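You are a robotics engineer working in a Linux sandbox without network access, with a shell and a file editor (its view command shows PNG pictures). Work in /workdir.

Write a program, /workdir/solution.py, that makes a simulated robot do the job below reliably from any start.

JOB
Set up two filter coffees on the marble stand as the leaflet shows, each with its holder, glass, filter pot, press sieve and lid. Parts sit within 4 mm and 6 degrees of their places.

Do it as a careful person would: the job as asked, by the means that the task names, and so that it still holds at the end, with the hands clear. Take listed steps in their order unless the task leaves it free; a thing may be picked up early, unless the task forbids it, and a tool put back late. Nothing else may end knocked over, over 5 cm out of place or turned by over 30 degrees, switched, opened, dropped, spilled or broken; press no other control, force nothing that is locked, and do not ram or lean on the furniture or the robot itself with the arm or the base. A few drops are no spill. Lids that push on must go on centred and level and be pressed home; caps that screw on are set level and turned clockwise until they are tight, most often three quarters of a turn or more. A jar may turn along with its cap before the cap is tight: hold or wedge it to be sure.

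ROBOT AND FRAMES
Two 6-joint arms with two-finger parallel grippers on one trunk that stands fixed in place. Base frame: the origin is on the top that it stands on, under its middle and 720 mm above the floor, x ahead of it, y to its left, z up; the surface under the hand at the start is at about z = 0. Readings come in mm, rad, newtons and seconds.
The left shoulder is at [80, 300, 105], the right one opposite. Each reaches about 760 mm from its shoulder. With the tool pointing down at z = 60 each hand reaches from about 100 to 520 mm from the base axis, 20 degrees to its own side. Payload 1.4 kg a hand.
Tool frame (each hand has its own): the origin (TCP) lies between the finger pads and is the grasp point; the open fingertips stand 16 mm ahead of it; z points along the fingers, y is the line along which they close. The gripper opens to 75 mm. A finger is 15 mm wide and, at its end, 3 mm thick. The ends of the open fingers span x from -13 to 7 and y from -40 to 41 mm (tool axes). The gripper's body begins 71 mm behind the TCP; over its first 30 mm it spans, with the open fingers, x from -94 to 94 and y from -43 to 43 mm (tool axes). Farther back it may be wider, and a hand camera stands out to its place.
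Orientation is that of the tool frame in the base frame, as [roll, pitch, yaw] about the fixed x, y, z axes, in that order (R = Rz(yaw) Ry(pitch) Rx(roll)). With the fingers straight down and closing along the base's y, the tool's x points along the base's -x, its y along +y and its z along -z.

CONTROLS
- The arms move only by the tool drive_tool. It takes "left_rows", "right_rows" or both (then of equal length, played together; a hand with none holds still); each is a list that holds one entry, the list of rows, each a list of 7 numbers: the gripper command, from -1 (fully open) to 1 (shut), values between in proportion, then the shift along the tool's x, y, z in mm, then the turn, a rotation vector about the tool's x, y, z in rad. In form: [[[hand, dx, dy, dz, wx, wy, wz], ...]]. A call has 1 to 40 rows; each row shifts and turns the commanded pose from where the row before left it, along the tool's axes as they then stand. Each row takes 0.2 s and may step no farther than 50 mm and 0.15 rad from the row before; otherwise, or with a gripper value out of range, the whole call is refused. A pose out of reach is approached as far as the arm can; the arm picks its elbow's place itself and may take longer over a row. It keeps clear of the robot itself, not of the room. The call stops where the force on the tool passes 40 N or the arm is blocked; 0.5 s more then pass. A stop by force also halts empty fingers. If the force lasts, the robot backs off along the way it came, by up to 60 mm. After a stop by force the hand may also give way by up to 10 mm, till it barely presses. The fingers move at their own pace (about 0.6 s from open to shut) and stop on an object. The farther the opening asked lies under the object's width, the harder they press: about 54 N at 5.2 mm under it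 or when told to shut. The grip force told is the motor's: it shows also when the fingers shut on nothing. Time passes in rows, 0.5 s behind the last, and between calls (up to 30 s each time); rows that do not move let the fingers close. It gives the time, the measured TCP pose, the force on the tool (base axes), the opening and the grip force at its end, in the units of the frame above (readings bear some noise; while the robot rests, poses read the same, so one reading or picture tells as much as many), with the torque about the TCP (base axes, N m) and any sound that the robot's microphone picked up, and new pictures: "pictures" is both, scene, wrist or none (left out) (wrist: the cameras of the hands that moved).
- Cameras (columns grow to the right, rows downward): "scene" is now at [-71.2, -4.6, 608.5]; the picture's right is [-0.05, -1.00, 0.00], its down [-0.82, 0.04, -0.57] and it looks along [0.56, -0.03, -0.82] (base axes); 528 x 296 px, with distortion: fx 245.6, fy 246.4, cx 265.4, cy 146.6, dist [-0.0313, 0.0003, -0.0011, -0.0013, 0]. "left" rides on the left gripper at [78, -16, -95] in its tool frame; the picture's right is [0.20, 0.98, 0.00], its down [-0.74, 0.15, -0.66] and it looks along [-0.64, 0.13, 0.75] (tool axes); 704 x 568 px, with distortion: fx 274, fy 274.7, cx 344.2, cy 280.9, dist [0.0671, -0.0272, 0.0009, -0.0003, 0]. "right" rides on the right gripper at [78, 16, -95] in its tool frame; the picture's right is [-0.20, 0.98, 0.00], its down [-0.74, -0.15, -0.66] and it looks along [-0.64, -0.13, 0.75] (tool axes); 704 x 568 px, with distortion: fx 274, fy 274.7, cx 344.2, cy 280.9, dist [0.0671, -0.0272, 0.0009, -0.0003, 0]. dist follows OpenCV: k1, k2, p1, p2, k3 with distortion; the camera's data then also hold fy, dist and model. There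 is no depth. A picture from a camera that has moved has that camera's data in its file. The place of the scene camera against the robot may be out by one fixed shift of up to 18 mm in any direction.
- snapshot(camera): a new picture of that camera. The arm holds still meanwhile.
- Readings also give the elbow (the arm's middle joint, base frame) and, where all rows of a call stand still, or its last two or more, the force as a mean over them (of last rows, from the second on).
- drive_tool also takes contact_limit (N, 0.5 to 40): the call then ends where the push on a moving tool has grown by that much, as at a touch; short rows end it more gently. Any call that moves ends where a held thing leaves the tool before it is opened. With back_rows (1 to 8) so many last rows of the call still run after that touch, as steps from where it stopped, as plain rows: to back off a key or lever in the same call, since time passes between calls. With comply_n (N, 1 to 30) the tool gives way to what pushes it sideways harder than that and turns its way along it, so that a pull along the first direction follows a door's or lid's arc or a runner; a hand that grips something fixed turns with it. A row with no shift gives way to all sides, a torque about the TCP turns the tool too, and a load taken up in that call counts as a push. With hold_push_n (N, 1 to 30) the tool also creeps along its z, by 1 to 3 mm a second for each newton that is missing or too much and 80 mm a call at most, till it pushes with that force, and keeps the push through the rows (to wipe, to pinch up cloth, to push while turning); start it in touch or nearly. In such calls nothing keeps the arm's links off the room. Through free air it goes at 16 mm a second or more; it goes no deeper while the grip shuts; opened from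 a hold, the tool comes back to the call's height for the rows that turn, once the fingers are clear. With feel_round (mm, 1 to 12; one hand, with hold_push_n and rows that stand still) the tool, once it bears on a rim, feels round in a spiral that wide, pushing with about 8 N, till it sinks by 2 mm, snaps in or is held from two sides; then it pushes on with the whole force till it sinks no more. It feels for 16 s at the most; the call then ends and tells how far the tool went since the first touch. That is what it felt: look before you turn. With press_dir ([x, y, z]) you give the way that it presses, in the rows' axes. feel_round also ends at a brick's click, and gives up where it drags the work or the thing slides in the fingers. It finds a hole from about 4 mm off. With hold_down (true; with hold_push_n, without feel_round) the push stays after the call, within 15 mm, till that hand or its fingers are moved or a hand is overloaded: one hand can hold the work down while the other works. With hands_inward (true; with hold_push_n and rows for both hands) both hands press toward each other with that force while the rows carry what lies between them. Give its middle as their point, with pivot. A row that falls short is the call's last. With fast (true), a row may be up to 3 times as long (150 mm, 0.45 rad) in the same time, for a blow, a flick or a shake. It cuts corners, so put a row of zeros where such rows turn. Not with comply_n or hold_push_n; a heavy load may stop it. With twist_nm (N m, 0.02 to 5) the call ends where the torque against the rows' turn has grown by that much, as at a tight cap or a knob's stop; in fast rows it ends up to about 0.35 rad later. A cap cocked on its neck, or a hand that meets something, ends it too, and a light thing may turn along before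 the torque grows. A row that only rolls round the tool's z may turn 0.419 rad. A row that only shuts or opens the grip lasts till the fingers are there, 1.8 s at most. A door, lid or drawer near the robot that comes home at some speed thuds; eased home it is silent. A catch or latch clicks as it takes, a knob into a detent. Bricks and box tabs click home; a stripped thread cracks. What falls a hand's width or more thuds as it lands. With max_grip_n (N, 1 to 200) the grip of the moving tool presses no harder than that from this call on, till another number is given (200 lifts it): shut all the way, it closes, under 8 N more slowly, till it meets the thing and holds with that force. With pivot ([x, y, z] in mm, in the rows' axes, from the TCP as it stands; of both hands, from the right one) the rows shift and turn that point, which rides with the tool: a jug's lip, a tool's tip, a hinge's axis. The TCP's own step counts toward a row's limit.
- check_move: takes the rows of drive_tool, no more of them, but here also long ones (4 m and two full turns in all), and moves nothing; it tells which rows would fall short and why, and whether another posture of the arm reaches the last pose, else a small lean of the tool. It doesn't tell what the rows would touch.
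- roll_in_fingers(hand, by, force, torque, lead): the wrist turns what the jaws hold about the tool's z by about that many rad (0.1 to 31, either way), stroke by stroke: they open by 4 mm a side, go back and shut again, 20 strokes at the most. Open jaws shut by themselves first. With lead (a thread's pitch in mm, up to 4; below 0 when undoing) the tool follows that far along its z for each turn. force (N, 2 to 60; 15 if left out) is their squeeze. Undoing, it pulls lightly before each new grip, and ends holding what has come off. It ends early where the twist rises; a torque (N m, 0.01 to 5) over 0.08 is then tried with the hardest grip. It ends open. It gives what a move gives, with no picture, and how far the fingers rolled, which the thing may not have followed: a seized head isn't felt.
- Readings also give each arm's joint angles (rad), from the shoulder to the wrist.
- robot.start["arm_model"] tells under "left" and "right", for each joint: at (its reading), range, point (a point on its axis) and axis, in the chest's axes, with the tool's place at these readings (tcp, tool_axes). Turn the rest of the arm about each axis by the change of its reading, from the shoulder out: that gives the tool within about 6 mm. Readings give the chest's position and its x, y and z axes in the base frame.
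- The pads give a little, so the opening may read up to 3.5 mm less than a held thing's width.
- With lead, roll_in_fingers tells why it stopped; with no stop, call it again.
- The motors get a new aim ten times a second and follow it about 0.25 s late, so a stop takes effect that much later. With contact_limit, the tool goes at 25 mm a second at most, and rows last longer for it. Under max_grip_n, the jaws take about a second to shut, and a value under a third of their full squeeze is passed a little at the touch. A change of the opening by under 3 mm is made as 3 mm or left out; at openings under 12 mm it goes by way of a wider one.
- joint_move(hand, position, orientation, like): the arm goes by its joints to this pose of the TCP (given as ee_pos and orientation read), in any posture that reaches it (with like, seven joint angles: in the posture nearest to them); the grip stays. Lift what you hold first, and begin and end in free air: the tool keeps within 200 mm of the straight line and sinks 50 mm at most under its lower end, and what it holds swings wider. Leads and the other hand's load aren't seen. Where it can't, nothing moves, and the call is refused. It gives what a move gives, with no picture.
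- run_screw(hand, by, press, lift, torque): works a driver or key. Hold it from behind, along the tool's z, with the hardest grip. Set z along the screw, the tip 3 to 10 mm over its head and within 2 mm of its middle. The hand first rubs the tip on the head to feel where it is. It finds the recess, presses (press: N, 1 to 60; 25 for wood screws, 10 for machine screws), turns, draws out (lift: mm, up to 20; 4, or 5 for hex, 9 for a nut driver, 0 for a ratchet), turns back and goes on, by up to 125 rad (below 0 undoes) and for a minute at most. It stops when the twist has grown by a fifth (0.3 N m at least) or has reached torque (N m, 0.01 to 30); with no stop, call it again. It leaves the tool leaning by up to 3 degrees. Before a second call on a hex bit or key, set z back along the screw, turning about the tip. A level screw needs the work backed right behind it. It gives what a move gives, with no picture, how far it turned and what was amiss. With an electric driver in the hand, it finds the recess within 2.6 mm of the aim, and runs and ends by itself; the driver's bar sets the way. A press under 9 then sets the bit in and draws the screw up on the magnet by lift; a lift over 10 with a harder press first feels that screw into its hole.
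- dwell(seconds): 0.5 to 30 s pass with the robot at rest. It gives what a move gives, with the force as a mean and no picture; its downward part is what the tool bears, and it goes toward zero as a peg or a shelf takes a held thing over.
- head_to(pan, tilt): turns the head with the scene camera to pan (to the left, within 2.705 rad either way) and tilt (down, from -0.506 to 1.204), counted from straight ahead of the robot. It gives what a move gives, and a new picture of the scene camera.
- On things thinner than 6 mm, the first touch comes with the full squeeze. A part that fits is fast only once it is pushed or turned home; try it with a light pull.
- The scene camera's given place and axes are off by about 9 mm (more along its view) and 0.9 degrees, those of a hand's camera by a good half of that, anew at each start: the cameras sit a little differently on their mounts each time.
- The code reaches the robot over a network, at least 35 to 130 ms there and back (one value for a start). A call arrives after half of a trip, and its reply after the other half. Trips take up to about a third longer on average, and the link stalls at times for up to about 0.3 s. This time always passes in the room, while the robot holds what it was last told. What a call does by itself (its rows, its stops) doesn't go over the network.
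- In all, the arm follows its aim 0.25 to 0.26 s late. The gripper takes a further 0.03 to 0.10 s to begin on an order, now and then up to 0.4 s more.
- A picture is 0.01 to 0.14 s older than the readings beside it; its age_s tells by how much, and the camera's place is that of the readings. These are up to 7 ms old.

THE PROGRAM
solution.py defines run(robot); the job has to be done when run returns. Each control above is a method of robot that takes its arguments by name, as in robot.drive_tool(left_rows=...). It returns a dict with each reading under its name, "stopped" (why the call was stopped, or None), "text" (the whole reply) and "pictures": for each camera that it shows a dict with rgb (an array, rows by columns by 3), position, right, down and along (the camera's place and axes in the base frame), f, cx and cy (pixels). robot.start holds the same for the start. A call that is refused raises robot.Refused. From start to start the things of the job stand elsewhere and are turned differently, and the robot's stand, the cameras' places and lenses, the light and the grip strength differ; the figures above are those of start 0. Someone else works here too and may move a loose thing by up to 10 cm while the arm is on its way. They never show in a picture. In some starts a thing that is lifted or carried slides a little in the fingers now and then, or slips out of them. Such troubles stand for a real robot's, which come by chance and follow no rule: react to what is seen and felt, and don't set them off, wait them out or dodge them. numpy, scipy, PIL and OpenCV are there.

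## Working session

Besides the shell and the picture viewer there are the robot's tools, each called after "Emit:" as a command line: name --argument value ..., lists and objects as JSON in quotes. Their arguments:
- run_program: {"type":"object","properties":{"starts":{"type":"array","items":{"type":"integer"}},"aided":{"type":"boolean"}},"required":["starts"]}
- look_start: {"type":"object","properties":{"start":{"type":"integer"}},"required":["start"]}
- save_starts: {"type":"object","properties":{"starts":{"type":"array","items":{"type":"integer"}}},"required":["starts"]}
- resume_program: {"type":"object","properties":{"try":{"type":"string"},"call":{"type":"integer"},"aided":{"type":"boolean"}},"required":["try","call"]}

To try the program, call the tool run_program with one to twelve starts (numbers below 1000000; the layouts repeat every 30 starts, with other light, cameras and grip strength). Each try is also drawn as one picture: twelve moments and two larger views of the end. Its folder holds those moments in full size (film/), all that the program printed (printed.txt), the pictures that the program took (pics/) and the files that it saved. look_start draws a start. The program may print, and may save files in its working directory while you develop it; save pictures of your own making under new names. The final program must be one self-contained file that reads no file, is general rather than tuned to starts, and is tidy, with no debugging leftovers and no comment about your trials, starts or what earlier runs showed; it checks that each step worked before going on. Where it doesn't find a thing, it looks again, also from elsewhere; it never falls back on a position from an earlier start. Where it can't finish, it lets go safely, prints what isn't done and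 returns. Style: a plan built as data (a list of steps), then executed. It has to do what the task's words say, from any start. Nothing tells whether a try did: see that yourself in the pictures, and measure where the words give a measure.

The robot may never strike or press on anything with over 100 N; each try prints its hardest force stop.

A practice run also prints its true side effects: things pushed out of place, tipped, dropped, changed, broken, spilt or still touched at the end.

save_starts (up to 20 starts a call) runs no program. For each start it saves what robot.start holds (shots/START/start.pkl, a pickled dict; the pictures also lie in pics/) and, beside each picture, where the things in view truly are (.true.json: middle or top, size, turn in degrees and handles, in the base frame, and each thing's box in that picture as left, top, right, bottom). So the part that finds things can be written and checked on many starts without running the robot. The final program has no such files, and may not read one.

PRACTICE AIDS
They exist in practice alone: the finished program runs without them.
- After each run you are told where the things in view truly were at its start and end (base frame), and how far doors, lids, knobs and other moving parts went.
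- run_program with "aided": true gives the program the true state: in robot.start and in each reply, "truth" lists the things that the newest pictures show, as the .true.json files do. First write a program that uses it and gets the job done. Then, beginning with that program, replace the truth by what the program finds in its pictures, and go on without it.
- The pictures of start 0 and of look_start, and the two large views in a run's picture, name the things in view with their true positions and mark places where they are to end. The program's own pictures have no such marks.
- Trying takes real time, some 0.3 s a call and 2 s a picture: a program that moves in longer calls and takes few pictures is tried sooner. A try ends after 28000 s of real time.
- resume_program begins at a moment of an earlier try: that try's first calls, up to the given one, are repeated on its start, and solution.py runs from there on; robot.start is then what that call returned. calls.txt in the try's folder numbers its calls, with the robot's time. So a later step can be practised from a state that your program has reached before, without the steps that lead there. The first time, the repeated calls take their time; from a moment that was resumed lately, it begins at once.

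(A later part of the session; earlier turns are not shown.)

```bash
cd /workdir; cat src/j_job.py
```

```text
# ---------------------------------------------------------------- the job

# Tool poses of the left hand: x, y, z (mm), heading, lean, roll (degrees). The right hand mirrors them.
SURVEY = [(120, 590, 170, 50, 20, 70), (230, 510, 160, 5, 15, 60), (320, 480, 140, -40, 40, 5),
          (380, 500, 170, -20, 50, 15), (360, 530, 160, 100, 20, -40), (410, 410, 180, 85, 45, -20),
          (380, 310, 190, 40, 15, -75), (370, 240, 150, 60, 40, -20), (190, 290, 210, -10, 45, 70),
          (120, 70, 160, -85, 55, -50), (240, 110, 150, -90, 50, 5), (350, 130, 160, -70, 5, 70)]
SEARCH_SPOTS = list(itertools.product((210, 430), range(-500, 501, 250)))
LOOSE_THINGS = Thing(Slab("loose things", (520, 1500, 95)), frame(origin=(390, 0, 0)))
LEAFLET_RANGE = Thing(Slab("leaflet's range", (200, 900, 300)), frame(origin=(600, 0, 0)))
MIDDLE_WALL = Thing(Slab("between the arms", (2000, 40, 900)), np.eye(4))
OVER_SEAT = Slab("over a seat", (110, 110, 95))
ARM_FOOT = Slab("arm's foot", (130, 130, 100))


@dataclass(frozen=True)
class Step:
    """One part of one coffee, put in its place."""
    shape: Round
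    coffee: int

    def __str__(self):
        return f"the {HANDS[self.coffee]} coffee's {self.shape.name}"

    @property
    def below(self):
        """The steps whose parts carry this one, lowest first."""
        base = Step(HANDLING[self.shape].base, self.coffee)
        return [] if base.shape is STAND else [*base.below, base]


PLAN = [Step(shape, coffee) for shape in (HOLDER, GLASS, POT, SIEVE, LID) for coffee in (0, 1)]
ATTEMPTS = 12
ALLOWED_SHIFT, ALLOWED_TURN = 4.0, 6 * DEG
STILL_GOOD = 0.92       # the share of these that passes where another try isn't worth it
PRESS = 9.0             # how far (mm) the command leads a part that is pressed home


class Job:
    """What is known of the table, and the skills that carry out the steps."""

    def __init__(self, robot):
        self.rig = Rig(robot)
        self.arms = self.rig.arms
        self.slabs = []                             # leaflet, stand, left and right board
        self.parts = {}                             # step -> where its part was last seen
        self.lost = set(PLAN)                       # steps whose part has to be looked for
        self.done = set()
        self.tries = dict.fromkeys(PLAN, 0)
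        self.shunned = {step: [] for step in PLAN}  # grasps that led to trouble

    @property
    def stand(self):
        return self.slabs[1]

    def things(self, *but):
        """All that stands on the table, but the parts of these steps and those in a hand."""
        away = {*but, *self.lost, *(arm.step for arm in self.arms if arm.load)}
        return self.slabs + [part for step, part in self.parts.items() if step not in away]

    def place(self, step):
        """The pose that the leaflet gives a part on the stand."""
        x = STAND.sockets[step.coffee]
        height = sum(HANDLING[each.shape].seat for each in (*step.below, step))
        return self.stand.pose @ frame(spin(2, np.pi * (x < 0)), (x, 0, height))

    def seat(self, step):
        """That pose, moved along with the part under it as far as it has to be."""
        if not step.below:
            return self.place(step)
        aside = (self.parts[step.below[-1]].pose - self.place(step.below[-1]))[:3, 3] * (1, 1, 0)
        return shifted(self.place(step), aside - unit(aside) * min(HANDLING[step.shape].play, np.linalg.norm(aside)))

    def misfit(self, step):
        """How far a part is from its place, as a share of what is allowed."""
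        part, place = self.parts[step], Thing(step.shape, self.place(step))
        turned = gap(part.pose, place.pose)[1] if step.shape.wire else part.tilt
        return max(np.linalg.norm(part.middle - place.middle) / ALLOWED_SHIFT, turned / ALLOWED_TURN)

    def lose(self, step):
        """Notes that a part has to be looked for, and so have those that it carried."""
        gone = {step} | {each for each in self.done if step in each.below}
        self.lost |= gone
        self.done -= gone

    # ------------------------------------------------------------ getting about

    def space(self, arm, extra=(), sweep=()):
        """The room for an arm, while the other one stays put or goes through some postures."""
        return Space(arm, [*self.things(), *extra], arm_balls(arm.other, [arm.other.q, *sweep]), arm.opening, arm.load)

    def travel(self, arm, goals, extra=(), look=False):
        """Takes an arm to the first of some postures that it finds a free way to."""
        space = self.space(arm, extra)
        for goal in goals:
            for level in ([False] if not arm.load else [True] if arm.load.shape is POT else [True, False]):
                legs = space.route(arm.q, goal, level)
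                if legs:
                    arm.bias = np.zeros(6)
                    views = self.rig.drive({arm: legs}, 25 if arm.load else 35, look)
                    self.rig.check_free(arm)
                    return views
        raise Trouble(f"the {arm.hand} arm finds no free way")

    def park(self, arm, extra=()):
        goal = posture(arm, *PARKED)
        if joint_travel(arm.q, goal) > 25 and not arm.load:
            self.travel(arm, [goal], extra)

    def draw_off(self, arm, direction, least):
        """Moves a hand straight on in a direction, by at least so far if it can, until it is clear of things."""
        distances = np.arange(5, 90, 5)
        q, spare = arm.solve(shifted(arm.pose, np.outer(distances, direction)))
        worth = np.minimum(self.space(arm).room(q), TRAVEL_ROOM) + np.minimum(distances, least)
        worth[np.minimum.accumulate(spare) < 0.01] = -np.inf
        if np.isfinite(worth.max()):
            self.rig.slide(arm, arm.chain(q[worth.argmax()])[0], 10)

    # ------------------------------------------------------------ looking

    def survey(self):
        """Calibrates arms and cameras on the room, and finds the stand and the parts."""
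        for arm in self.arms:
            arm.adjust(ARM_USUAL)
        self.rig.drive({arm: [arm.q - np.outer((0, 0.15), np.eye(6)[1])] for arm in self.arms})
        views = []
        for pose in SURVEY:
            moves = {arm: Space(arm, [LOOSE_THINGS, LEAFLET_RANGE, MIDDLE_WALL]).route(arm.q, posture(arm, *pose))
                     for arm in self.arms}
            if any(moves.values()):
                views += self.rig.drive({arm: legs for arm, legs in moves.items() if legs}, look=True)
        pairs = calibrate(views, self.arms)
        self.slabs = find_slabs(views)
        align(views, np.geomspace(4, 0.9, 10), self.slabs[1:], [LYING_FLAT] * 3, pairs, self.arms)
        say('slabs', *[f'{s.score:.2f}' for s in self.slabs[1:]], 'matches', sum(len(p[2]) for p in pairs))  #dev
        self.face_stand()
        self.seek(views, AREA)
        case('survey', None, views, self)  #dev
        for arm in self.arms:
            self.park(arm, [LOOSE_THINGS])

    def face_stand(self):
        """Gives each coffee the socket on its own side."""
        ends = carry(self.stand.pose, np.outer(STAND.sockets, (1, 0, 0)))
        reach = [[np.linalg.norm((end - arm.base)[:2]) for end in ends] for arm in self.arms]
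        if max(reach[0][0], reach[1][1]) > max(reach[0][1], reach[1][0]):
            self.stand.pose = self.stand.pose @ frame(spin(2, np.pi))

    def seek(self, views, area, any_way=False, margin=0):
        """Finds lost parts in an area and gives them to the steps, the left ones to the left coffee."""
        taken = [thing for thing in self.things() if thing.shape is not BOARD]
        taken += [Thing(ARM_FOOT, frame(origin=arm.base * (1, 1, 0))) for arm in self.arms] + [Thing(POLE, np.eye(4))]
        found = find_parts(views, [step.shape for step in self.lost], area, self.slabs[1:], taken, any_way, margin)
        for part in sorted(found, key=lambda part: -abs(part.middle[1] - self.stand.middle[1])):
            side = int(part.middle[1] < self.stand.middle[1])
            step = min((step for step in self.lost if step.shape is part.shape), key=lambda step: step.coffee != side)
            self.parts[step] = part
            self.lost.remove(step)
            say(f'found {step} {part.score:.2f} {part.middle} tilt {part.tilt/DEG:.0f}')  #dev

    def look_around(self, point, danger=(), count=6):
        """Views of the surroundings of a point from several sides, taken by the empty hands."""
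        views, danger = [], [LOOSE_THINGS, *danger]
        for arm in sorted(self.arms, key=lambda arm: np.linalg.norm(point - arm.base)):
            with suppress(Trouble):
                self.park(arm.other, danger)
            options = [] if arm.load else viewpoints(self.space(arm, danger), point, (260, 320, 400))
            for _ in range(count - 2):
                if len(options) and len(views) < count:
                    with suppress(Trouble):
                        views += self.travel(arm, options[:4], danger, look=True)
                    eyes = (arm.chain(options)[0] @ arm.mount)[:, :3, 3]
                    options = options[np.linalg.norm(eyes - (arm.pose @ arm.mount)[:3, 3], axis=1) > 130]
        return views

    def locate(self, step):
        """Looks for a part in its seat if it was last seen there, then round that place, then all over the table."""
        last, seat = [self.parts[step].middle[:2]] if step in self.parts else [], self.place(step)
        if last and np.linalg.norm(last[0] - seat[:2, 3]) < 60 and self.done >= set(step.below):
            views = self.look_around(seat[:3, 3] + step.shape.height * UP, [Thing(OVER_SEAT, seat)], 4)
            part = track(Thing(step.shape, seat), views, ASKEW, self.things(), 180)
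            say(f'   in seat? {part.score:.2f} {strain(part.pose,seat)*SC}')  #dev
            if part.score > step.shape.plain + 0.05:
                self.parts[step] = part
                self.lost.remove(step)
                return self.inspect(step, views)
        hint = last[0] if last else self.slabs[2 + step.coffee].middle[:2]
        spots, views = [tuple(hint), *sorted(SEARCH_SPOTS, key=lambda spot: np.linalg.norm(spot - hint))], {}
        for margin, (x, y) in itertools.product((0.08, 0), spots):
            if (x, y) not in views:
                views[x, y] = self.look_around(np.array([x, y, 30]))
            self.seek(views[x, y], ((x - 160, x + 160), (y - 160, y + 160)), True, margin)
            case('locate', step, views[x, y], self)  #dev
            if step not in self.lost:
                return None
        raise Trouble(f"{step} is not to be found")

    def locate_stand(self):
        """Finds the stand anew, with what is on it."""
        before = self.stand.pose
        views = self.look_around(self.stand.middle)
        yaws = np.arctan2(before[1, 0], before[0, 0]) + np.arange(-90, 90, 2) * DEG
        pose, = find_outlines(views, STAND, yaws, 1, self.slabs[:1])
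        stand = refine(Thing(STAND, pose), views, (5, 3, 2, 1), LYING_FLAT, self.things()[2:])
        say(f'   stand {stand.score:.2f} {strain(stand.pose,before)*SC}')  #dev
        if stand.score > STAND.plain:
            self.stand.pose = stand.pose
            self.ride_along(before, ())

    def ride_along(self, before, but):
        """Moves the parts on the stand, but some, as the stand has moved."""
        for step in self.done:
            if step not in but:
                self.parts[step].pose = self.stand.pose @ inverse(before) @ self.parts[step].pose

    def sight(self, step, views):
        """Fits a resting part anew in some views; one that they don't show counts as lost."""
        part, give = settled(self.parts[step], (0, BOARD.height, self.place(step)[2, 3]))
        part = track(part, views, give, self.things(step))
        say(f'   sight {step.shape.name} {part.score:.2f} moved {part.middle-self.parts[step].middle} tilt {part.tilt/DEG:.1f}')  #dev
        if part.score < part.shape.plain:
            case('unseen', step, views, self)  #dev
            self.lose(step)
            raise Trouble(f"{step} is not where it was")
        self.parts[step] = part
        case('sight', step, views, self)  #dev
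        return part

    def measure_on_stand(self, step, part, give, views):
        """A part measured against the stand and the parts that are to carry it, if these are still there."""
        before, bases = self.stand.pose, [self.stand] + [self.parts[each] for each in step.below]
        poses = [b.pose for b in (part, *bases)]  #dev
        part = measure(part, give, bases, views, self.things(step))
        say('   fit', *[f'| {b.shape.name} {b.score:.2f} {np.round(strain(b.pose,p)[:3],1)}' for b,p in zip((part,*bases),poses)])  #dev
        self.ride_along(before, (*step.below, step))
        if self.stand.score < STAND.plain:
            self.locate_stand()
            raise Trouble("the stand is not where it was")
        if bases[-1].score < bases[-1].shape.plain - 0.05:
            self.lose(step.below[-1])
            raise Trouble(f"{step.below[-1]} is not where it was")
        return part

    def inspect(self, step, views, limit=None):
        """Counts a step as done if the views show its part in its place, and undoes those under it that aren't."""
        self.done.discard(step)
        part = self.measure_on_stand(step, self.parts[step], LEANING * 1.5, views)
        if part.score < part.shape.plain:
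            case('unseen', step, views, self)  #dev
            self.lose(step)
            raise Trouble(f"{step} is not to be seen in its seat")
        self.parts[step] = part
        say(f'   placed {self.misfit(step):.2f} {strain(part.pose,self.place(step))*SC} below {[round(float(self.misfit(s)),2) for s in step.below]}')  #dev
        case('placed', step, views, self)  #dev
        if step.shape is not GLASS:
            self.done -= {each for each in step.below[-1:] if each.shape is POT and self.misfit(each) > STILL_GOOD}
        if self.misfit(step) > (limit or (HANDLING[step.shape].near_enough if self.tries[step] < 6 else STILL_GOOD)):
            raise Trouble(f"{step} is not exactly in its place")
        self.parts[step] = settled(part, [self.place(step)[2, 3]], 1.5)[0]
        self.done.add(step)

    # ------------------------------------------------------------ taking

    def take(self, step, arm, grasp):
        """Comes to a part, looking twice on the way, grips it and lifts it clear."""
        handling = HANDLING[step.shape]

        def aim(views):
            part = self.sight(step, views)
            if not ease(arm, (part.pose @ grasp)[None], part, self.things(step), 25, 2)[0]:
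                raise Trouble(f"{step} can't be taken this way")
            return part.pose @ grasp

        self.park(arm.other)
        self.rig.grip(arm, handling.opening)
        tool = aim(self.travel(arm, [arm.solve(backed(self.parts[step].pose @ grasp, BACK_OFF))[0]], look=True))
        tool = aim(self.rig.slide(arm, backed(tool, 0.5 * BACK_OFF), look=True))
        self.rig.steer(arm, backed(tool, 0.4 * BACK_OFF))
        self.rig.slide(arm, backed(tool, 4), 10)
        self.rig.settle(arm, tool, 1.3, 3)
        self.rig.grip(arm, 0)
        say(f'   gripped {arm.opening} {self.rig.reply[arm.hand+"_gripper_force"]} miss {strain(tool,arm.pose)[:3]}')  #dev
        if abs(arm.opening - handling.width) > 4:
            self.lose(step)
            raise Trouble(f"the fingers missed {step}")
        arm.load, arm.step = gripped(step.shape, inverse(arm.pose) @ self.parts[step].pose), step
        self.draw_off(arm, UP, 20)

    # ------------------------------------------------------------ putting

    def holds(self, arm, goal, rise):
        """Tool poses that put the held part at a goal, best first, and the ease of the best."""
        load = arm.load
        upright = goal[2, 2] > 0.99 and not load.shape.wire
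        spins = frame(spin(2, [0] if load.shape.wire else np.arange(0, 360, 5 if upright else 2) * DEG))
        tools = goal @ spins @ inverse(load.pose)
        worth = ease(arm, tools, Thing(load.shape, goal), self.things(), rise, 2)
        return tools[np.argsort(-worth)[:np.count_nonzero(worth)]], worth.max()

    def bring(self, arm, goal, insertion):
        """Carries the held part over a goal, and brings the other hand's camera to watch from the side."""
        tools, _ = self.holds(arm, goal, insertion + HOVER)
        self.park(arm.other)
        self.travel(arm, arm.solve(shifted(tools[::3][:4], (insertion + HOVER) * UP))[0])
        tool, point = tool_for(arm, goal), goal[:3, 3] + (insertion + 10) * UP
        sweep = arm.solve(np.array([shifted(tool, -PRESS * UP), backed(tool, 0.7 * BACK_OFF)]))[0]
        options = viewpoints(self.space(arm.other, sweep=sweep), point, (170, 200, 240, 300, 380),
                             (arm.pose @ arm.mount)[:3, 3] - point)
        with suppress(Trouble):
            self.travel(arm.other, options[:6])

    def gauge(self, arm, on_stand):
        """Measures in both hands' pictures how the part lies in the fingers."""
        views = self.rig.look(*self.arms)
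        thought = Thing(arm.load.shape, arm.pose @ arm.load.pose)
        for factor in (1, 2.5):
            give = factor * leeway_in_hand(thought, arm.pose)
            held = (self.measure_on_stand(arm.step, thought, give, views) if on_stand
                    else measure(thought, give, [], views, self.things()))
            say(f'   gauge {held.score:.2f} slid {strain(inverse(arm.pose)@held.pose,arm.load.pose)*SC}')  #dev
            if held.score > held.shape.plain + 0.1:
                break
        if held.score > held.shape.plain:
            arm.load = Thing(held.shape, inverse(arm.pose) @ held.pose)
        self.parts[arm.step] = held  #dev
        case('gauge', arm.step, views, self)  #dev

    def approach(self, arm, goal, height, within):
        """Steers the held part to a height over a goal; returns the tool pose for the goal."""
        tool = tool_for(arm, goal)
        if not ease(arm, tool[None], Thing(arm.load.shape, goal), self.things(), height, 3)[0]:
            raise Trouble(f"{arm.step} can't be put down as it is held")
        if gap(arm.pose, shifted(tool, height * UP))[0] > 8:
            self.rig.steer(arm, shifted(tool, (height + 7) * UP))
        self.rig.settle(arm, shifted(tool, height * UP), within)
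        return tool

    def lower(self, arm, tool, insertion):
        """Lowers the held part until it presses on something; tells how far above its goal it stays."""
        height, miss = insertion + 2.5, np.zeros(6)
        while miss[2] > -PRESS and height > -2 * PRESS:
            height -= 2.5 if height > insertion - 3 else 5
            pressing = height < 0 or miss[2] < -5
            miss = self.rig.steer(arm, shifted(tool, height * UP), 0.5 * np.array([1, 1, 0, 0, 0, 0]) * (not pressing))
            say(f'      down {height} {miss*SC} F {self.rig.reply[arm.hand+"_ft_force"]}')  #dev
        height -= miss[2]
        self.rig.steer(arm, shifted(tool, (height - 1) * UP), np.zeros(6))
        say(f'   lowered to {height:.1f}')  #dev
        return height

    def release(self, arm):
        """Opens the fingers, at first only so far that the part can't roll off, and draws them back."""
        handling = HANDLING[arm.load.shape]
        self.parts[arm.step], arm.load = Thing(arm.load.shape, arm.pose @ arm.load.pose), None
        if self.parts[arm.step].tilt > 0.5:
            self.rig.grip(arm, handling.width + 6)
            self.rig.relax(arm)
        self.rig.grip(arm, handling.opening)
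        self.draw_off(arm, -arm.pose[:3, 2], 45)

    def put_aside(self, arm, goal):
        """Sets the held part down at a stopover."""
        step = arm.step
        self.bring(arm, goal, 0)
        self.gauge(arm, False)
        self.lower(arm, self.approach(arm, goal, 4, 2), 0)
        self.release(arm)
        self.parts[step] = Thing(step.shape, shifted(self.parts[step].pose, (goal - self.parts[step].pose)[2, 3] * UP))
        self.sight(step, self.rig.look(*self.arms))

    def put_home(self, arm):
        """Puts the held part into its seat, and checks that it sits in its place."""
        step, insertion = arm.step, HANDLING[arm.step.shape].insertion
        self.bring(arm, self.seat(step), insertion)
        for height, within in ((7, 1.5), (3, 0.7)):
            self.gauge(arm, True)
            tool = self.approach(arm, self.seat(step), insertion + height, within)
        if self.lower(arm, tool, insertion) > 4:
            raise Trouble(f"{step} did not go down into its seat")
        self.release(arm)
        self.inspect(step, self.rig.look(*self.arms))

    def set_down(self, arm):
        """Gets rid of the held part at the stopover that is easiest as it is held."""
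        held = Thing(arm.load.shape, arm.pose @ arm.load.pose)
        poses = stopover_poses(held, self.things(), self.arms, np.random.default_rng(self.tries[arm.step]), 25)
        worth = [self.holds(arm, pose, HOVER)[1] * (2 + pose[2, 2]) for pose in poses]
        if not any(worth):
            raise Trouble(f"there is nowhere to set {arm.step} down")
        self.put_aside(arm, poses[np.argmax(worth)])

    # ------------------------------------------------------------ carrying out the plan

    def work_on(self, step):
        """One move towards the end of a step."""
        for arm in self.arms:
            if arm.load:
                fits = arm.step == step and self.holds(arm, self.seat(step), HANDLING[step.shape].insertion + HOVER)[1]
                return self.put_home(arm) if fits and self.tries[step] % 4 else self.set_down(arm)
        if self.lost:
            return self.locate(min(self.lost, key=PLAN.index))
        goal = self.seat(step)
        move = plan_move(self.parts[step], goal, self.things(step), self.arms, self.shunned[step])
        if move is None:
            self.lose(step)
            raise Trouble(f"no hand can move {step}")
        arm, grasp, target = move
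        self.shunned[step].append((arm, self.parts[step].pose @ grasp))
        self.take(step, arm, grasp)
        self.shunned[step].pop()
        return self.put_home(arm) if target is goal else self.put_aside(arm, target)

    def review(self):
        """A last look at both coffees; what has been disturbed since it was placed is no longer done."""
        views = self.look_around(self.stand.middle + 100 * UP, count=4)
        for step in PLAN[-2:]:
            self.inspect(step, views, STILL_GOOD)

    def recover(self):
        """After trouble: notes a part that has left the fingers, and takes the hands out of tight spots."""
        for arm in self.arms:
            if arm.has_lost_load:
                self.parts[arm.step] = Thing(arm.load.shape, arm.pose @ arm.load.pose)
                self.lose(arm.step)
                arm.load = None
        for arm in self.arms:
            with suppress(Trouble):
                if arm.load:
                    self.draw_off(arm, UP, 5)
                elif arm.wanted_opening == 0 or self.space(arm, [LOOSE_THINGS]).room(arm.q) < 0:
                    self.rig.grip(arm, max(arm.wanted_opening, min(arm.opening + 20, OPEN)))
                    self.draw_off(arm, -arm.pose[:3, 2], 40)

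    def attempt(self, action, *arguments):
        """Tells whether an action went without trouble; if not, recovers from that."""
        try:
            action(*arguments)
        except Trouble as trouble:
            print(f"{str(trouble).capitalize()}.")
            say('!!', trouble)  #dev
            dump(self)  #dev
            self.recover()
            return False
        return True

    def carry_out(self, plan):
        """Works on the first step that isn't done, until all are or one has used up its attempts."""
        for _ in range(3):
            while step := next((step for step in plan if step not in self.done), None):
                if self.tries[step] == ATTEMPTS:
                    return
                self.tries[step] += 1
                say(f'{step} try {self.tries[step]}')  #dev
                self.attempt(self.work_on, step)
            if self.attempt(self.review) and len(self.done) == len(plan):
                return

    def let_go(self, arm):
        """Lowers the held part where it is, until something carries it, and releases it."""
        held = Thing(arm.load.shape, arm.pose @ arm.load.pose)
        self.lower(arm, shifted(arm.pose, -held.pose[2, 3] * UP), held.pose[2, 3])
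        self.release(arm)

    def stand_back(self):
        """Puts down what is still held and takes both hands away."""
        for arm in self.arms:
            for action in (self.set_down, self.set_down, self.let_go):
                if arm.load:
                    self.attempt(action, arm)
        for arm in self.arms:
            self.attempt(self.park, arm)


def run(robot):
    job = Job(robot)
    try:
        job.survey()
        job.carry_out(PLAN)
    except (Trouble, robot.Refused) as trouble:
        print(f"Giving up: {trouble}")
    job.stand_back()
    left = [str(step) for step in PLAN if step not in job.done]
    print(f"Not in place: {', '.join(left)}." if left else "Both filter coffees are set up.")
```

```bash
cd /workdir; cat src/a_geom.py src/b_arm.py src/c_cam.py
```

```text
import itertools
from contextlib import suppress
from dataclasses import dataclass, replace
from functools import cached_property, lru_cache

import cv2
import numpy as np
from scipy import ndimage
from scipy.linalg import block_diag
from scipy.sparse.csgraph import dijkstra
from scipy.spatial import ConvexHull
from scipy.spatial.transform import Rotation

HANDS = ("left", "right")
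UP = np.array([0.0, 0.0, 1.0])
DEG = np.pi / 180


# ---------------------------------------------------------------- geometry

def unit(v):
    v = np.asarray(v, float)
    return v / np.maximum(np.linalg.norm(v, axis=-1, keepdims=True), 1e-12)


def dot(a, b):
    return np.sum(a * b, axis=-1)


def wrap(angle):
    return (angle + np.pi) % (2 * np.pi) - np.pi


def turn(vector):
    """Rotation matrix of a rotation vector."""
    return Rotation.from_rotvec(vector).as_matrix()


def turn_vector(matrix):
    return Rotation.from_matrix(matrix).as_rotvec()


def spin(axis, angle):
    """Rotation matrices about coordinate axis 0, 1 or 2, for any shape of angles."""
    angle = np.asarray(angle, float)
    i, j = (axis + 1) % 3, (axis + 2) % 3
    out = np.zeros(angle.shape + (3, 3))
    out[..., axis, axis] = 1
    out[..., i, i] = out[..., j, j] = np.cos(angle)
    out[..., j, i] = np.sin(angle)
    out[..., i, j] = -np.sin(angle)
    return out


def swing(a, b):
    """The smallest rotation that takes direction a to direction b."""
    normal = np.cross(a, b)
    return turn(unit(normal) * np.arctan2(np.linalg.norm(normal), a @ b))


def frame(rotation=np.eye(3), origin=(0, 0, 0)):
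    """Homogeneous transforms from rotations and origins."""
    rotation, origin = np.asarray(rotation, float), np.asarray(origin, float)
    out = np.zeros(np.broadcast_shapes(rotation.shape[:-2], origin.shape[:-1]) + (4, 4))
    out[..., :3, :3] = rotation
    out[..., :3, 3] = origin
    out[..., 3, 3] = 1
    return out


def inverse(pose):
    back = np.swapaxes(pose[..., :3, :3], -1, -2)
    return frame(back, -(back @ pose[..., :3, 3:])[..., 0])


def carry(pose, points):
    """Points (n, 3) moved by a pose or by a stack of poses."""
    return points @ np.swapaxes(pose[..., :3, :3], -1, -2) + pose[..., None, :3, 3]


def shifted(pose, by):
    return frame(pose[..., :3, :3], pose[..., :3, 3] + by)


def nudged(pose, step):
    """A pose shifted, and turned about its own origin, by six values in the base axes."""
    return frame(turn(step[3:]) @ pose[..., :3, :3], pose[..., :3, 3] + step[:3])


def strain(pose, home):
    """The six values that nudge home to pose."""
    return np.r_[pose[:3, 3] - home[:3, 3], turn_vector(pose[:3, :3] @ home[:3, :3].T)]


def tool_axes(heading, lean, roll=0.0):
    """Fingers down, leaning towards a heading, then rolled about themselves."""
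    return spin(2, heading) @ spin(1, -np.asarray(lean)) @ np.diag([-1.0, 1.0, -1.0]) @ spin(2, roll)


def gap(a, b):
    """Distance and angle between two poses."""
    return (np.linalg.norm(a[:3, 3] - b[:3, 3]),
            np.linalg.norm(turn_vector(a[:3, :3].T @ b[:3, :3])))


def straight(a, b, step, angle=0.1):
    """Poses along the straight way from a to b, a left out."""
    distance, twist = gap(a, b)
    share = np.linspace(0, 1, 2 + int(max(distance / step, twist / angle)))[1:, None]
    return frame(a[:3, :3] @ turn(share * turn_vector(a[:3, :3].T @ b[:3, :3])),
                 a[:3, 3] + share * (b[:3, 3] - a[:3, 3]))


# ---------------------------------------------------------------- the arms

JOINTS = [0, 1, 3, 4, 5, 6]
SQUARE_POSTURE = np.array([0, 0, np.pi / 2, 0, np.pi / 2, 0])
LINK_MASS = np.array([0.0, 1.3, 0.9, 0.45, 0.4, 0.7])
SAG = np.array([0.0, 0.04, 0.1, 0.15, 0.3, 0.0]) * DEG
BACKLASH = np.array([0.1, 0.0, 0.0, 0.0, 0.07, 0.05]) * DEG
OPEN = 75.0


class Arm:
    """One arm: its kinematics, the errors that calibration finds in them, and its present state."""

    def __init__(self, hand, start):
        model = start["arm_model"][hand]
        self.hand = hand
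        self.side = 1 if hand == "left" else -1
        self.other = None                     # the robot's other arm
        self.limits = np.array(model["range"])[JOINTS]
        self.zero = np.array(model["at"])[JOINTS]
        self.points = np.array(model["point"])[JOINTS] + start["chest position"]
        self.axes = unit(np.array(model["axis"])[JOINTS])
        self.tool = frame(Rotation.from_matrix(np.transpose(model["tool_axes"])).as_matrix(),
                          np.add(model["tcp"], start["chest position"]))
        self.footing = np.eye(4)
        self.tool, self.points, self.axes = self.chain(SQUARE_POSTURE)
        self.zero = SQUARE_POSTURE
        self.base = self.points[0]
        self.given_mount = inverse(self.read_pose(start)) @ camera_pose(start["pictures"][hand])
        self.errors = np.zeros(17)
        self.mount = self.given_mount
        self.aim = self.read_pose(start)      # the pose last commanded
        self.bias = np.zeros(6)               # shift and turn added to commands to make up for friction
        self.slack = np.zeros(6)              # where each joint stands within its backlash
        self.motors = self.solve(self.aim)[0]
        self.opening = self.wanted_opening = OPEN
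        self.load = None                      # the held thing, posed in the tool frame
        self.step = None                      # the step that it was taken for

    def read_pose(self, reply):
        return frame(Rotation.from_euler("xyz", reply[self.hand + "_orientation"]).as_matrix(),
                     reply[self.hand + "_ee_pos"])

    def note(self, reply):
        motors = self.solve(self.footing @ self.read_pose(reply))[0]
        self.slack = np.clip(self.slack + self.motors - motors, -BACKLASH, BACKLASH)
        self.motors = motors
        self.opening = reply[self.hand + "_grip_width"]

    @property
    def q(self):
        return self.true_joints(self.motors + self.slack)

    @property
    def pose(self):
        return self.chain(self.q)[0]

    @property
    def has_lost_load(self):
        return bool(self.load) and self.opening < HANDLING[self.load.shape].width - 8

    def chain(self, q):
        """Tool pose, joint points and joint axes for joint angles of shape (..., 6)."""
        q = np.asarray(q, float)
        pose = np.broadcast_to(self.footing, q.shape[:-1] + (4, 4))
        points, axes = [], []
        for i, (point, axis) in enumerate(zip(self.points, self.axes)):
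            points.append(pose[..., :3, :3] @ point + pose[..., :3, 3])
            axes.append(pose[..., :3, :3] @ axis)
            angle = (q[..., i] - self.zero[i])[..., None, None]
            cross = np.cross(np.eye(3), axis)
            step = np.eye(3) + np.sin(angle) * cross + (1 - np.cos(angle)) * (cross @ cross)
            pose = pose @ frame(step, point - step @ point)
        return pose @ self.tool, np.stack(points, -2), np.stack(axes, -2)

    def solve(self, pose):
        """Joint angles for tool poses, and how far (rad) they stay inside their limits."""
        pose = inverse(self.footing) @ pose
        shoulder, elbow, wrist, hub = self.points[1:5] - self.base
        hub_in_tool = carry(inverse(self.tool), self.base + [[hub[0], 0, wrist[2]]])[0]
        centre = pose[..., :3, :3] @ hub_in_tool + pose[..., :3, 3] - self.base
        heading = np.arctan2(centre[..., 1], centre[..., 0])
        local = spin(2, -heading) @ pose[..., :3, :3]
        pitch = np.arctan2(-local[..., 2, 2], local[..., 0, 2])
        pitch = np.where(pitch < -np.pi / 2, pitch + 2 * np.pi, pitch)
        yaw = np.arcsin(np.clip(local[..., 1, 2], -1, 1))
        rest = spin(2, -yaw) @ spin(1, -pitch) @ local
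        roll = np.arctan2(rest[..., 2, 1], rest[..., 1, 1])
        out = np.hypot(centre[..., 0], centre[..., 1]) - (hub - wrist)[0] * np.cos(pitch) - shoulder[0]
        high = centre[..., 2] + (hub - wrist)[0] * np.sin(pitch) - shoulder[2]
        upper, lower = np.linalg.norm(elbow - shoulder), np.linalg.norm(wrist - elbow)
        span = np.hypot(out, high)
        bend = (span ** 2 - upper ** 2 - lower ** 2) / (2 * upper * lower)
        inner = np.arccos(np.clip(bend, -1, 1))
        lift = np.arctan2(out, high) - np.arctan2(lower * np.sin(inner), upper + lower * np.cos(inner))
        fold = inner - np.arctan2((wrist - elbow)[0], (wrist - elbow)[2])
        q = self.zero + np.stack([heading, lift, fold, pitch - lift - fold, yaw, roll], -1) * self.signs()
        spare = np.minimum(q - self.limits[:, 0], self.limits[:, 1] - q).min(-1)
        return q, np.minimum(spare, np.where(bend < 1, inner - 0.25, -bend))

    def signs(self):
        return np.sign(self.axes[np.arange(6), [2, 1, 1, 1, 2, 0]])

    def sag(self, q):
        """How far the links hang below what the motors read."""
        tool, points, axes = self.chain(q)
        ends = np.concatenate([points[..., 1:, :], tool[..., None, :3, 3]], -2)
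        weight = LINK_MASS * 9.81e-3
        moment = np.cumsum((weight[:, None] * (points + ends) / 2)[..., ::-1, :], -2)[..., ::-1, :]
        lever = moment - np.cumsum(weight[::-1])[::-1, None] * points
        return SAG * dot(axes, np.cross(lever, -UP))

    def true_joints(self, motors):
        return motors + self.errors[:6] + self.sag(motors)

    def command(self, q):
        """The tool pose that the robot has to be told to reach these true joint angles."""
        return inverse(self.footing) @ nudged(self.chain(q - self.errors[:6] - self.sag(q))[0], self.bias)

    def adjust(self, errors):
        """Takes joint offsets, shift and turn of the camera, shift and tilt of the footing."""
        self.errors = errors
        self.mount = frame(turn(errors[9:12]) @ self.given_mount[:3, :3], self.given_mount[:3, 3] + errors[6:9])
        self.footing = frame(turn([*errors[15:17], 0]), self.base + errors[12:15]) @ frame(origin=-self.base)

    def camera_slopes(self, q):
        """How the camera shifts and turns with each of the values that adjust takes."""
        tool, points, axes = self.chain(q)
        eye = (tool @ self.mount)[:3, 3]
        slopes = np.zeros((6, 17))
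        slopes[:, :6] = np.vstack([np.cross(axes, eye - points).T, axes.T])
        slopes[:3, 6:9] = slopes[3:, 9:12] = tool[:3, :3]
        slopes[:3, 12:15] = np.eye(3)
        slopes[:, 15:] = np.vstack([np.cross(np.eye(3), eye - points[0]).T, np.eye(3)])[:, :2]
        return slopes


# ---------------------------------------------------------------- cameras and their calibration

GRIPPER_OUTLINE = np.array([[265, 195], [300, 230], [290, 390], [385, 390], [395, 220], [445, 215],
                            [640, 440], [560, 568], [140, 568], [55, 360]])


def camera_pose(picture):
    axes = np.column_stack([picture["right"], picture["down"], picture["along"]])
    return frame(Rotation.from_matrix(axes).as_matrix(), picture["position"])


def contrast_across(tensor, normals):
    """How clearly a picture changes along a normal, and not along the edge."""
    xx, xy, yy = np.moveaxis(tensor, -1, 0)
    nx, ny = normals[..., 0], normals[..., 1]
    across = np.maximum(xx * nx * nx + 2 * xy * nx * ny + yy * ny * ny, 0)
    return np.maximum(np.sqrt(across) - 1.5 * np.sqrt(np.maximum(xx + yy - across, 0)), 0)


def saturate(contrast, half=0.04):
    return contrast ** 2 / (contrast ** 2 + half ** 2)


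class View:
    """One picture with its lens and the place it was taken from."""

    def __init__(self, picture, arm):
        self.rgb = np.ascontiguousarray(picture["rgb"])
        self.focal = np.array([picture["f"], picture["fy"]])
        self.centre = np.array([picture["cx"], picture["cy"]])
        self.dist = np.array(picture["dist"], float)
        self.arm, self.motors, self.opening = arm, arm.motors + arm.slack, arm.opening
        self.other_motors, self.other_opening = arm.other.motors + arm.other.slack, arm.other.opening
        self.play = np.zeros(6)               # joint errors of this picture alone
        self.update()

    @cached_property
    def tones(self):
        """Log brightness, warmth (red over blue) and greenness."""
        red, green, blue = cv2.split(np.log(self.rgb.astype(np.float32) + 15))
        return cv2.merge([0.3 * red + 0.5 * green + 0.2 * blue, red - blue, green - (red + blue) / 2])

    @cached_property
    def tensor(self):
        """The products xx, xy, yy of the colour gradient."""
        tones = cv2.GaussianBlur(self.tones, (0, 0), 0.6)
        dx, dy = (cv2.Scharr(tones, cv2.CV_32F, i, 1 - i) / 32 for i in (1, 0))
        return cv2.merge([(dx * dx).sum(2), (dx * dy).sum(2), (dy * dy).sum(2)])

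    @cached_property
    def edge_maps(self):
        """For eight edge directions: how much an edge near each pixel stands out from its surroundings."""
        maps = []
        for angle in np.arange(8) * np.pi / 8:
            normal = np.float32([-np.sin(angle), np.cos(angle)])
            near = cv2.dilate(saturate(contrast_across(self.tensor, normal), 0.06), np.ones((3, 3)))
            maps.append(127 * (cv2.GaussianBlur(near, (0, 0), 1.2) - 0.7 * cv2.blur(near, (21, 21))))
        return np.array(maps).astype(np.int8)

    def update(self):
        self.tool, self.joints, _ = self.arm.chain(self.arm.true_joints(self.motors) + self.play)
        self.pose = self.tool @ self.arm.mount
        self.__dict__.pop("robot", None)

    @cached_property
    def robot(self):
        """Face planes of both grippers' pieces, and balls for the rest of the robot."""
        other = self.arm.other
        tool, joints, _ = other.chain(other.true_joints(self.other_motors))
        bodies = ([carry(self.tool, body) for body in gripper_bodies(self.opening)]
                  + [carry(tool, body) for body in gripper_bodies(self.other_opening)[:-1]])
        balls = [link_balls(self.joints, 0, 3, 42), link_balls(joints, 0, 4, 42),
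                 placed_balls(tool, BODY_BALLS * (1, other.side, 1, 1))]
        return [ConvexHull(body).equations - (0, 0, 0, 1.2) for body in bodies], np.vstack(balls)

    def shows(self, points, margin=4):
        """Which points (n, 3) lie in the picture and not behind the robot."""
        pixels = self.project(points)
        seen = np.all((pixels > margin) & (pixels < np.array(self.rgb.shape[1::-1]) - margin), -1)
        eye, points = self.pose[:3, 3], points[seen]
        hulls, balls = self.robot
        ways, to_balls = unit(points - eye), balls[:, :3] - eye
        depth = np.minimum(ways @ to_balls.T, np.linalg.norm(points - eye, axis=1, keepdims=True)).clip(0)
        hidden = (dot(to_balls, to_balls) - 2 * depth * (ways @ to_balls.T) + depth ** 2 < balls[:, 3] ** 2).any(1)
        seen[seen] = ~hidden & ~np.any([behind_hull(faces, eye, points) for faces in hulls], 0)
        return seen

    def project(self, points):
        """Pixels of points (..., 3); those behind the lens or far outside land at -1e4."""
        local = (points - self.pose[:3, 3]) @ self.pose[:3, :3]
        depth = np.maximum(local[..., 2], 1e-6)
        x, y = local[..., 0] / depth, local[..., 1] / depth
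        r2 = x * x + y * y
        k1, k2, p1, p2, k3 = self.dist
        gain = 1 + r2 * (k1 + r2 * (k2 + r2 * k3))
        bent = np.stack([x * gain + 2 * p1 * x * y + p2 * (r2 + 2 * x * x),
                         y * gain + 2 * p2 * x * y + p1 * (r2 + 2 * y * y)], -1)
        return np.where((r2 < 3.2)[..., None], bent * self.focal + self.centre, -1e4)

    def rays(self, pixels):
        """Unit rays of pixels (n, 2) in the camera's axes."""
        lens = np.array([[self.focal[0], 0, self.centre[0]], [0, self.focal[1], self.centre[1]], [0, 0, 1]])
        flat = cv2.undistortPointsIter(np.asarray(pixels, float).reshape(-1, 1, 2), lens, self.dist,
                                       None, None, (3, 30, 1e-9)).reshape(-1, 2)
        return unit(np.column_stack([flat, np.ones(len(flat))]))

    @cached_property
    def features(self):
        """The room's distinct spots: their rays, the sideways steps that give size and turn, their descriptors."""
        outline = (GRIPPER_OUTLINE - (344, 281)) * (self.arm.side, 1) * self.focal / 274 + self.centre
        mask = np.full(self.rgb.shape[:2], 255, np.uint8)
        cv2.fillPoly(mask, [outline.astype(np.int32)], 0)
        sift = cv2.SIFT_create(2000, contrastThreshold=0.012, enable_precise_upscale=True)
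        spots, codes = sift.detectAndCompute(cv2.cvtColor(self.rgb, cv2.COLOR_RGB2GRAY), mask)
        if len(spots) < 2:
            return np.eye(3), np.eye(3), np.zeros((3, 128), np.float32)
        pixels = np.array([spot.pt for spot in spots])
        steps = np.array([spot.size * spin(2, spot.angle * DEG)[:2, 0] for spot in spots])
        rays = self.rays(pixels)
        return rays, self.rays(pixels + steps) - rays, np.sqrt(codes / codes.sum(1, keepdims=True))

    def spots_along(self, line):
        """For each spot: how far round and along a line through the camera it lies, and its size and turn."""
        rays, steps = (vectors @ self.pose[:3, :3].T for vectors in self.features[:2])
        normals = np.cross(line, rays)
        first = unit(np.cross(line, UP + 1e-6))
        return (normals @ first + 1j * normals @ np.cross(line, first), rays @ line,
                (dot(steps, normals) + 1j * dot(steps, np.cross(normals, rays))) / dot(normals, normals))


def match_views(views, band):
    """Pairs of views with the rays of the spots that both show, if these meet within a band (rad)."""
    pairs = []
    for a, b in itertools.combinations(range(len(views)), 2):
        (rays_a, _, codes_a), (rays_b, _, codes_b) = views[a].features, views[b].features
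        line = unit(views[b].pose[:3, 3] - views[a].pose[:3, 3])
        (round_a, along_a, form_a), (round_b, along_b, form_b) = views[a].spots_along(line), views[b].spots_along(line)
        alike = codes_a @ codes_b.T
        i, j = np.nonzero(alike > 0.88)
        fits = ((np.abs(np.angle(round_a[i] / round_b[j])) * np.minimum(abs(round_a[i]), abs(round_b[j])) < band)
                & (along_a[i] > along_b[j] - band) & (np.abs(np.log(form_a[i] / form_b[j])) < 0.6))
        i, j = i[fits], j[fits]
        unlike = 1.001 - alike[i, j]
        rivals = [np.bincount(k, unlike ** -4.0)[k] for k in (i, j)]
        good = unlike ** -4.0 > 0.8 * (rivals[0] + rivals[1] - unlike ** -4.0 + 0.1 ** -4)
        if good.sum() >= 6:
            pairs.append((a, b, rays_a[i[good]], rays_b[j[good]]))
    return pairs


def match_terms(a, b, rays_a, rays_b, tolerance):
    """Normal equations for shifts and turns of two cameras that make their matched rays meet."""
    u, v = rays_a @ a.pose[:3, :3].T, rays_b @ b.pose[:3, :3].T
    line = b.pose[:3, 3] - a.pose[:3, 3]
    t, plane = unit(line), np.cross(u, v)
    scale = a.focal[0] / np.sqrt(2.02 - (u @ t) ** 2 - (v @ t) ** 2)
    miss = plane @ t * scale
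    sideways = (plane - np.outer(plane @ t, t)) / np.linalg.norm(line)
    slope = scale[:, None] * np.hstack([-sideways, np.cross(u, np.cross(v, t)),
                                        sideways, np.cross(v, np.cross(t, u))])
    weight = 0.5 / tolerance ** 2 / (1 + (miss / tolerance) ** 2) ** 2
    return slope.T @ (slope * weight[:, None]), -slope.T @ (weight * miss)
```

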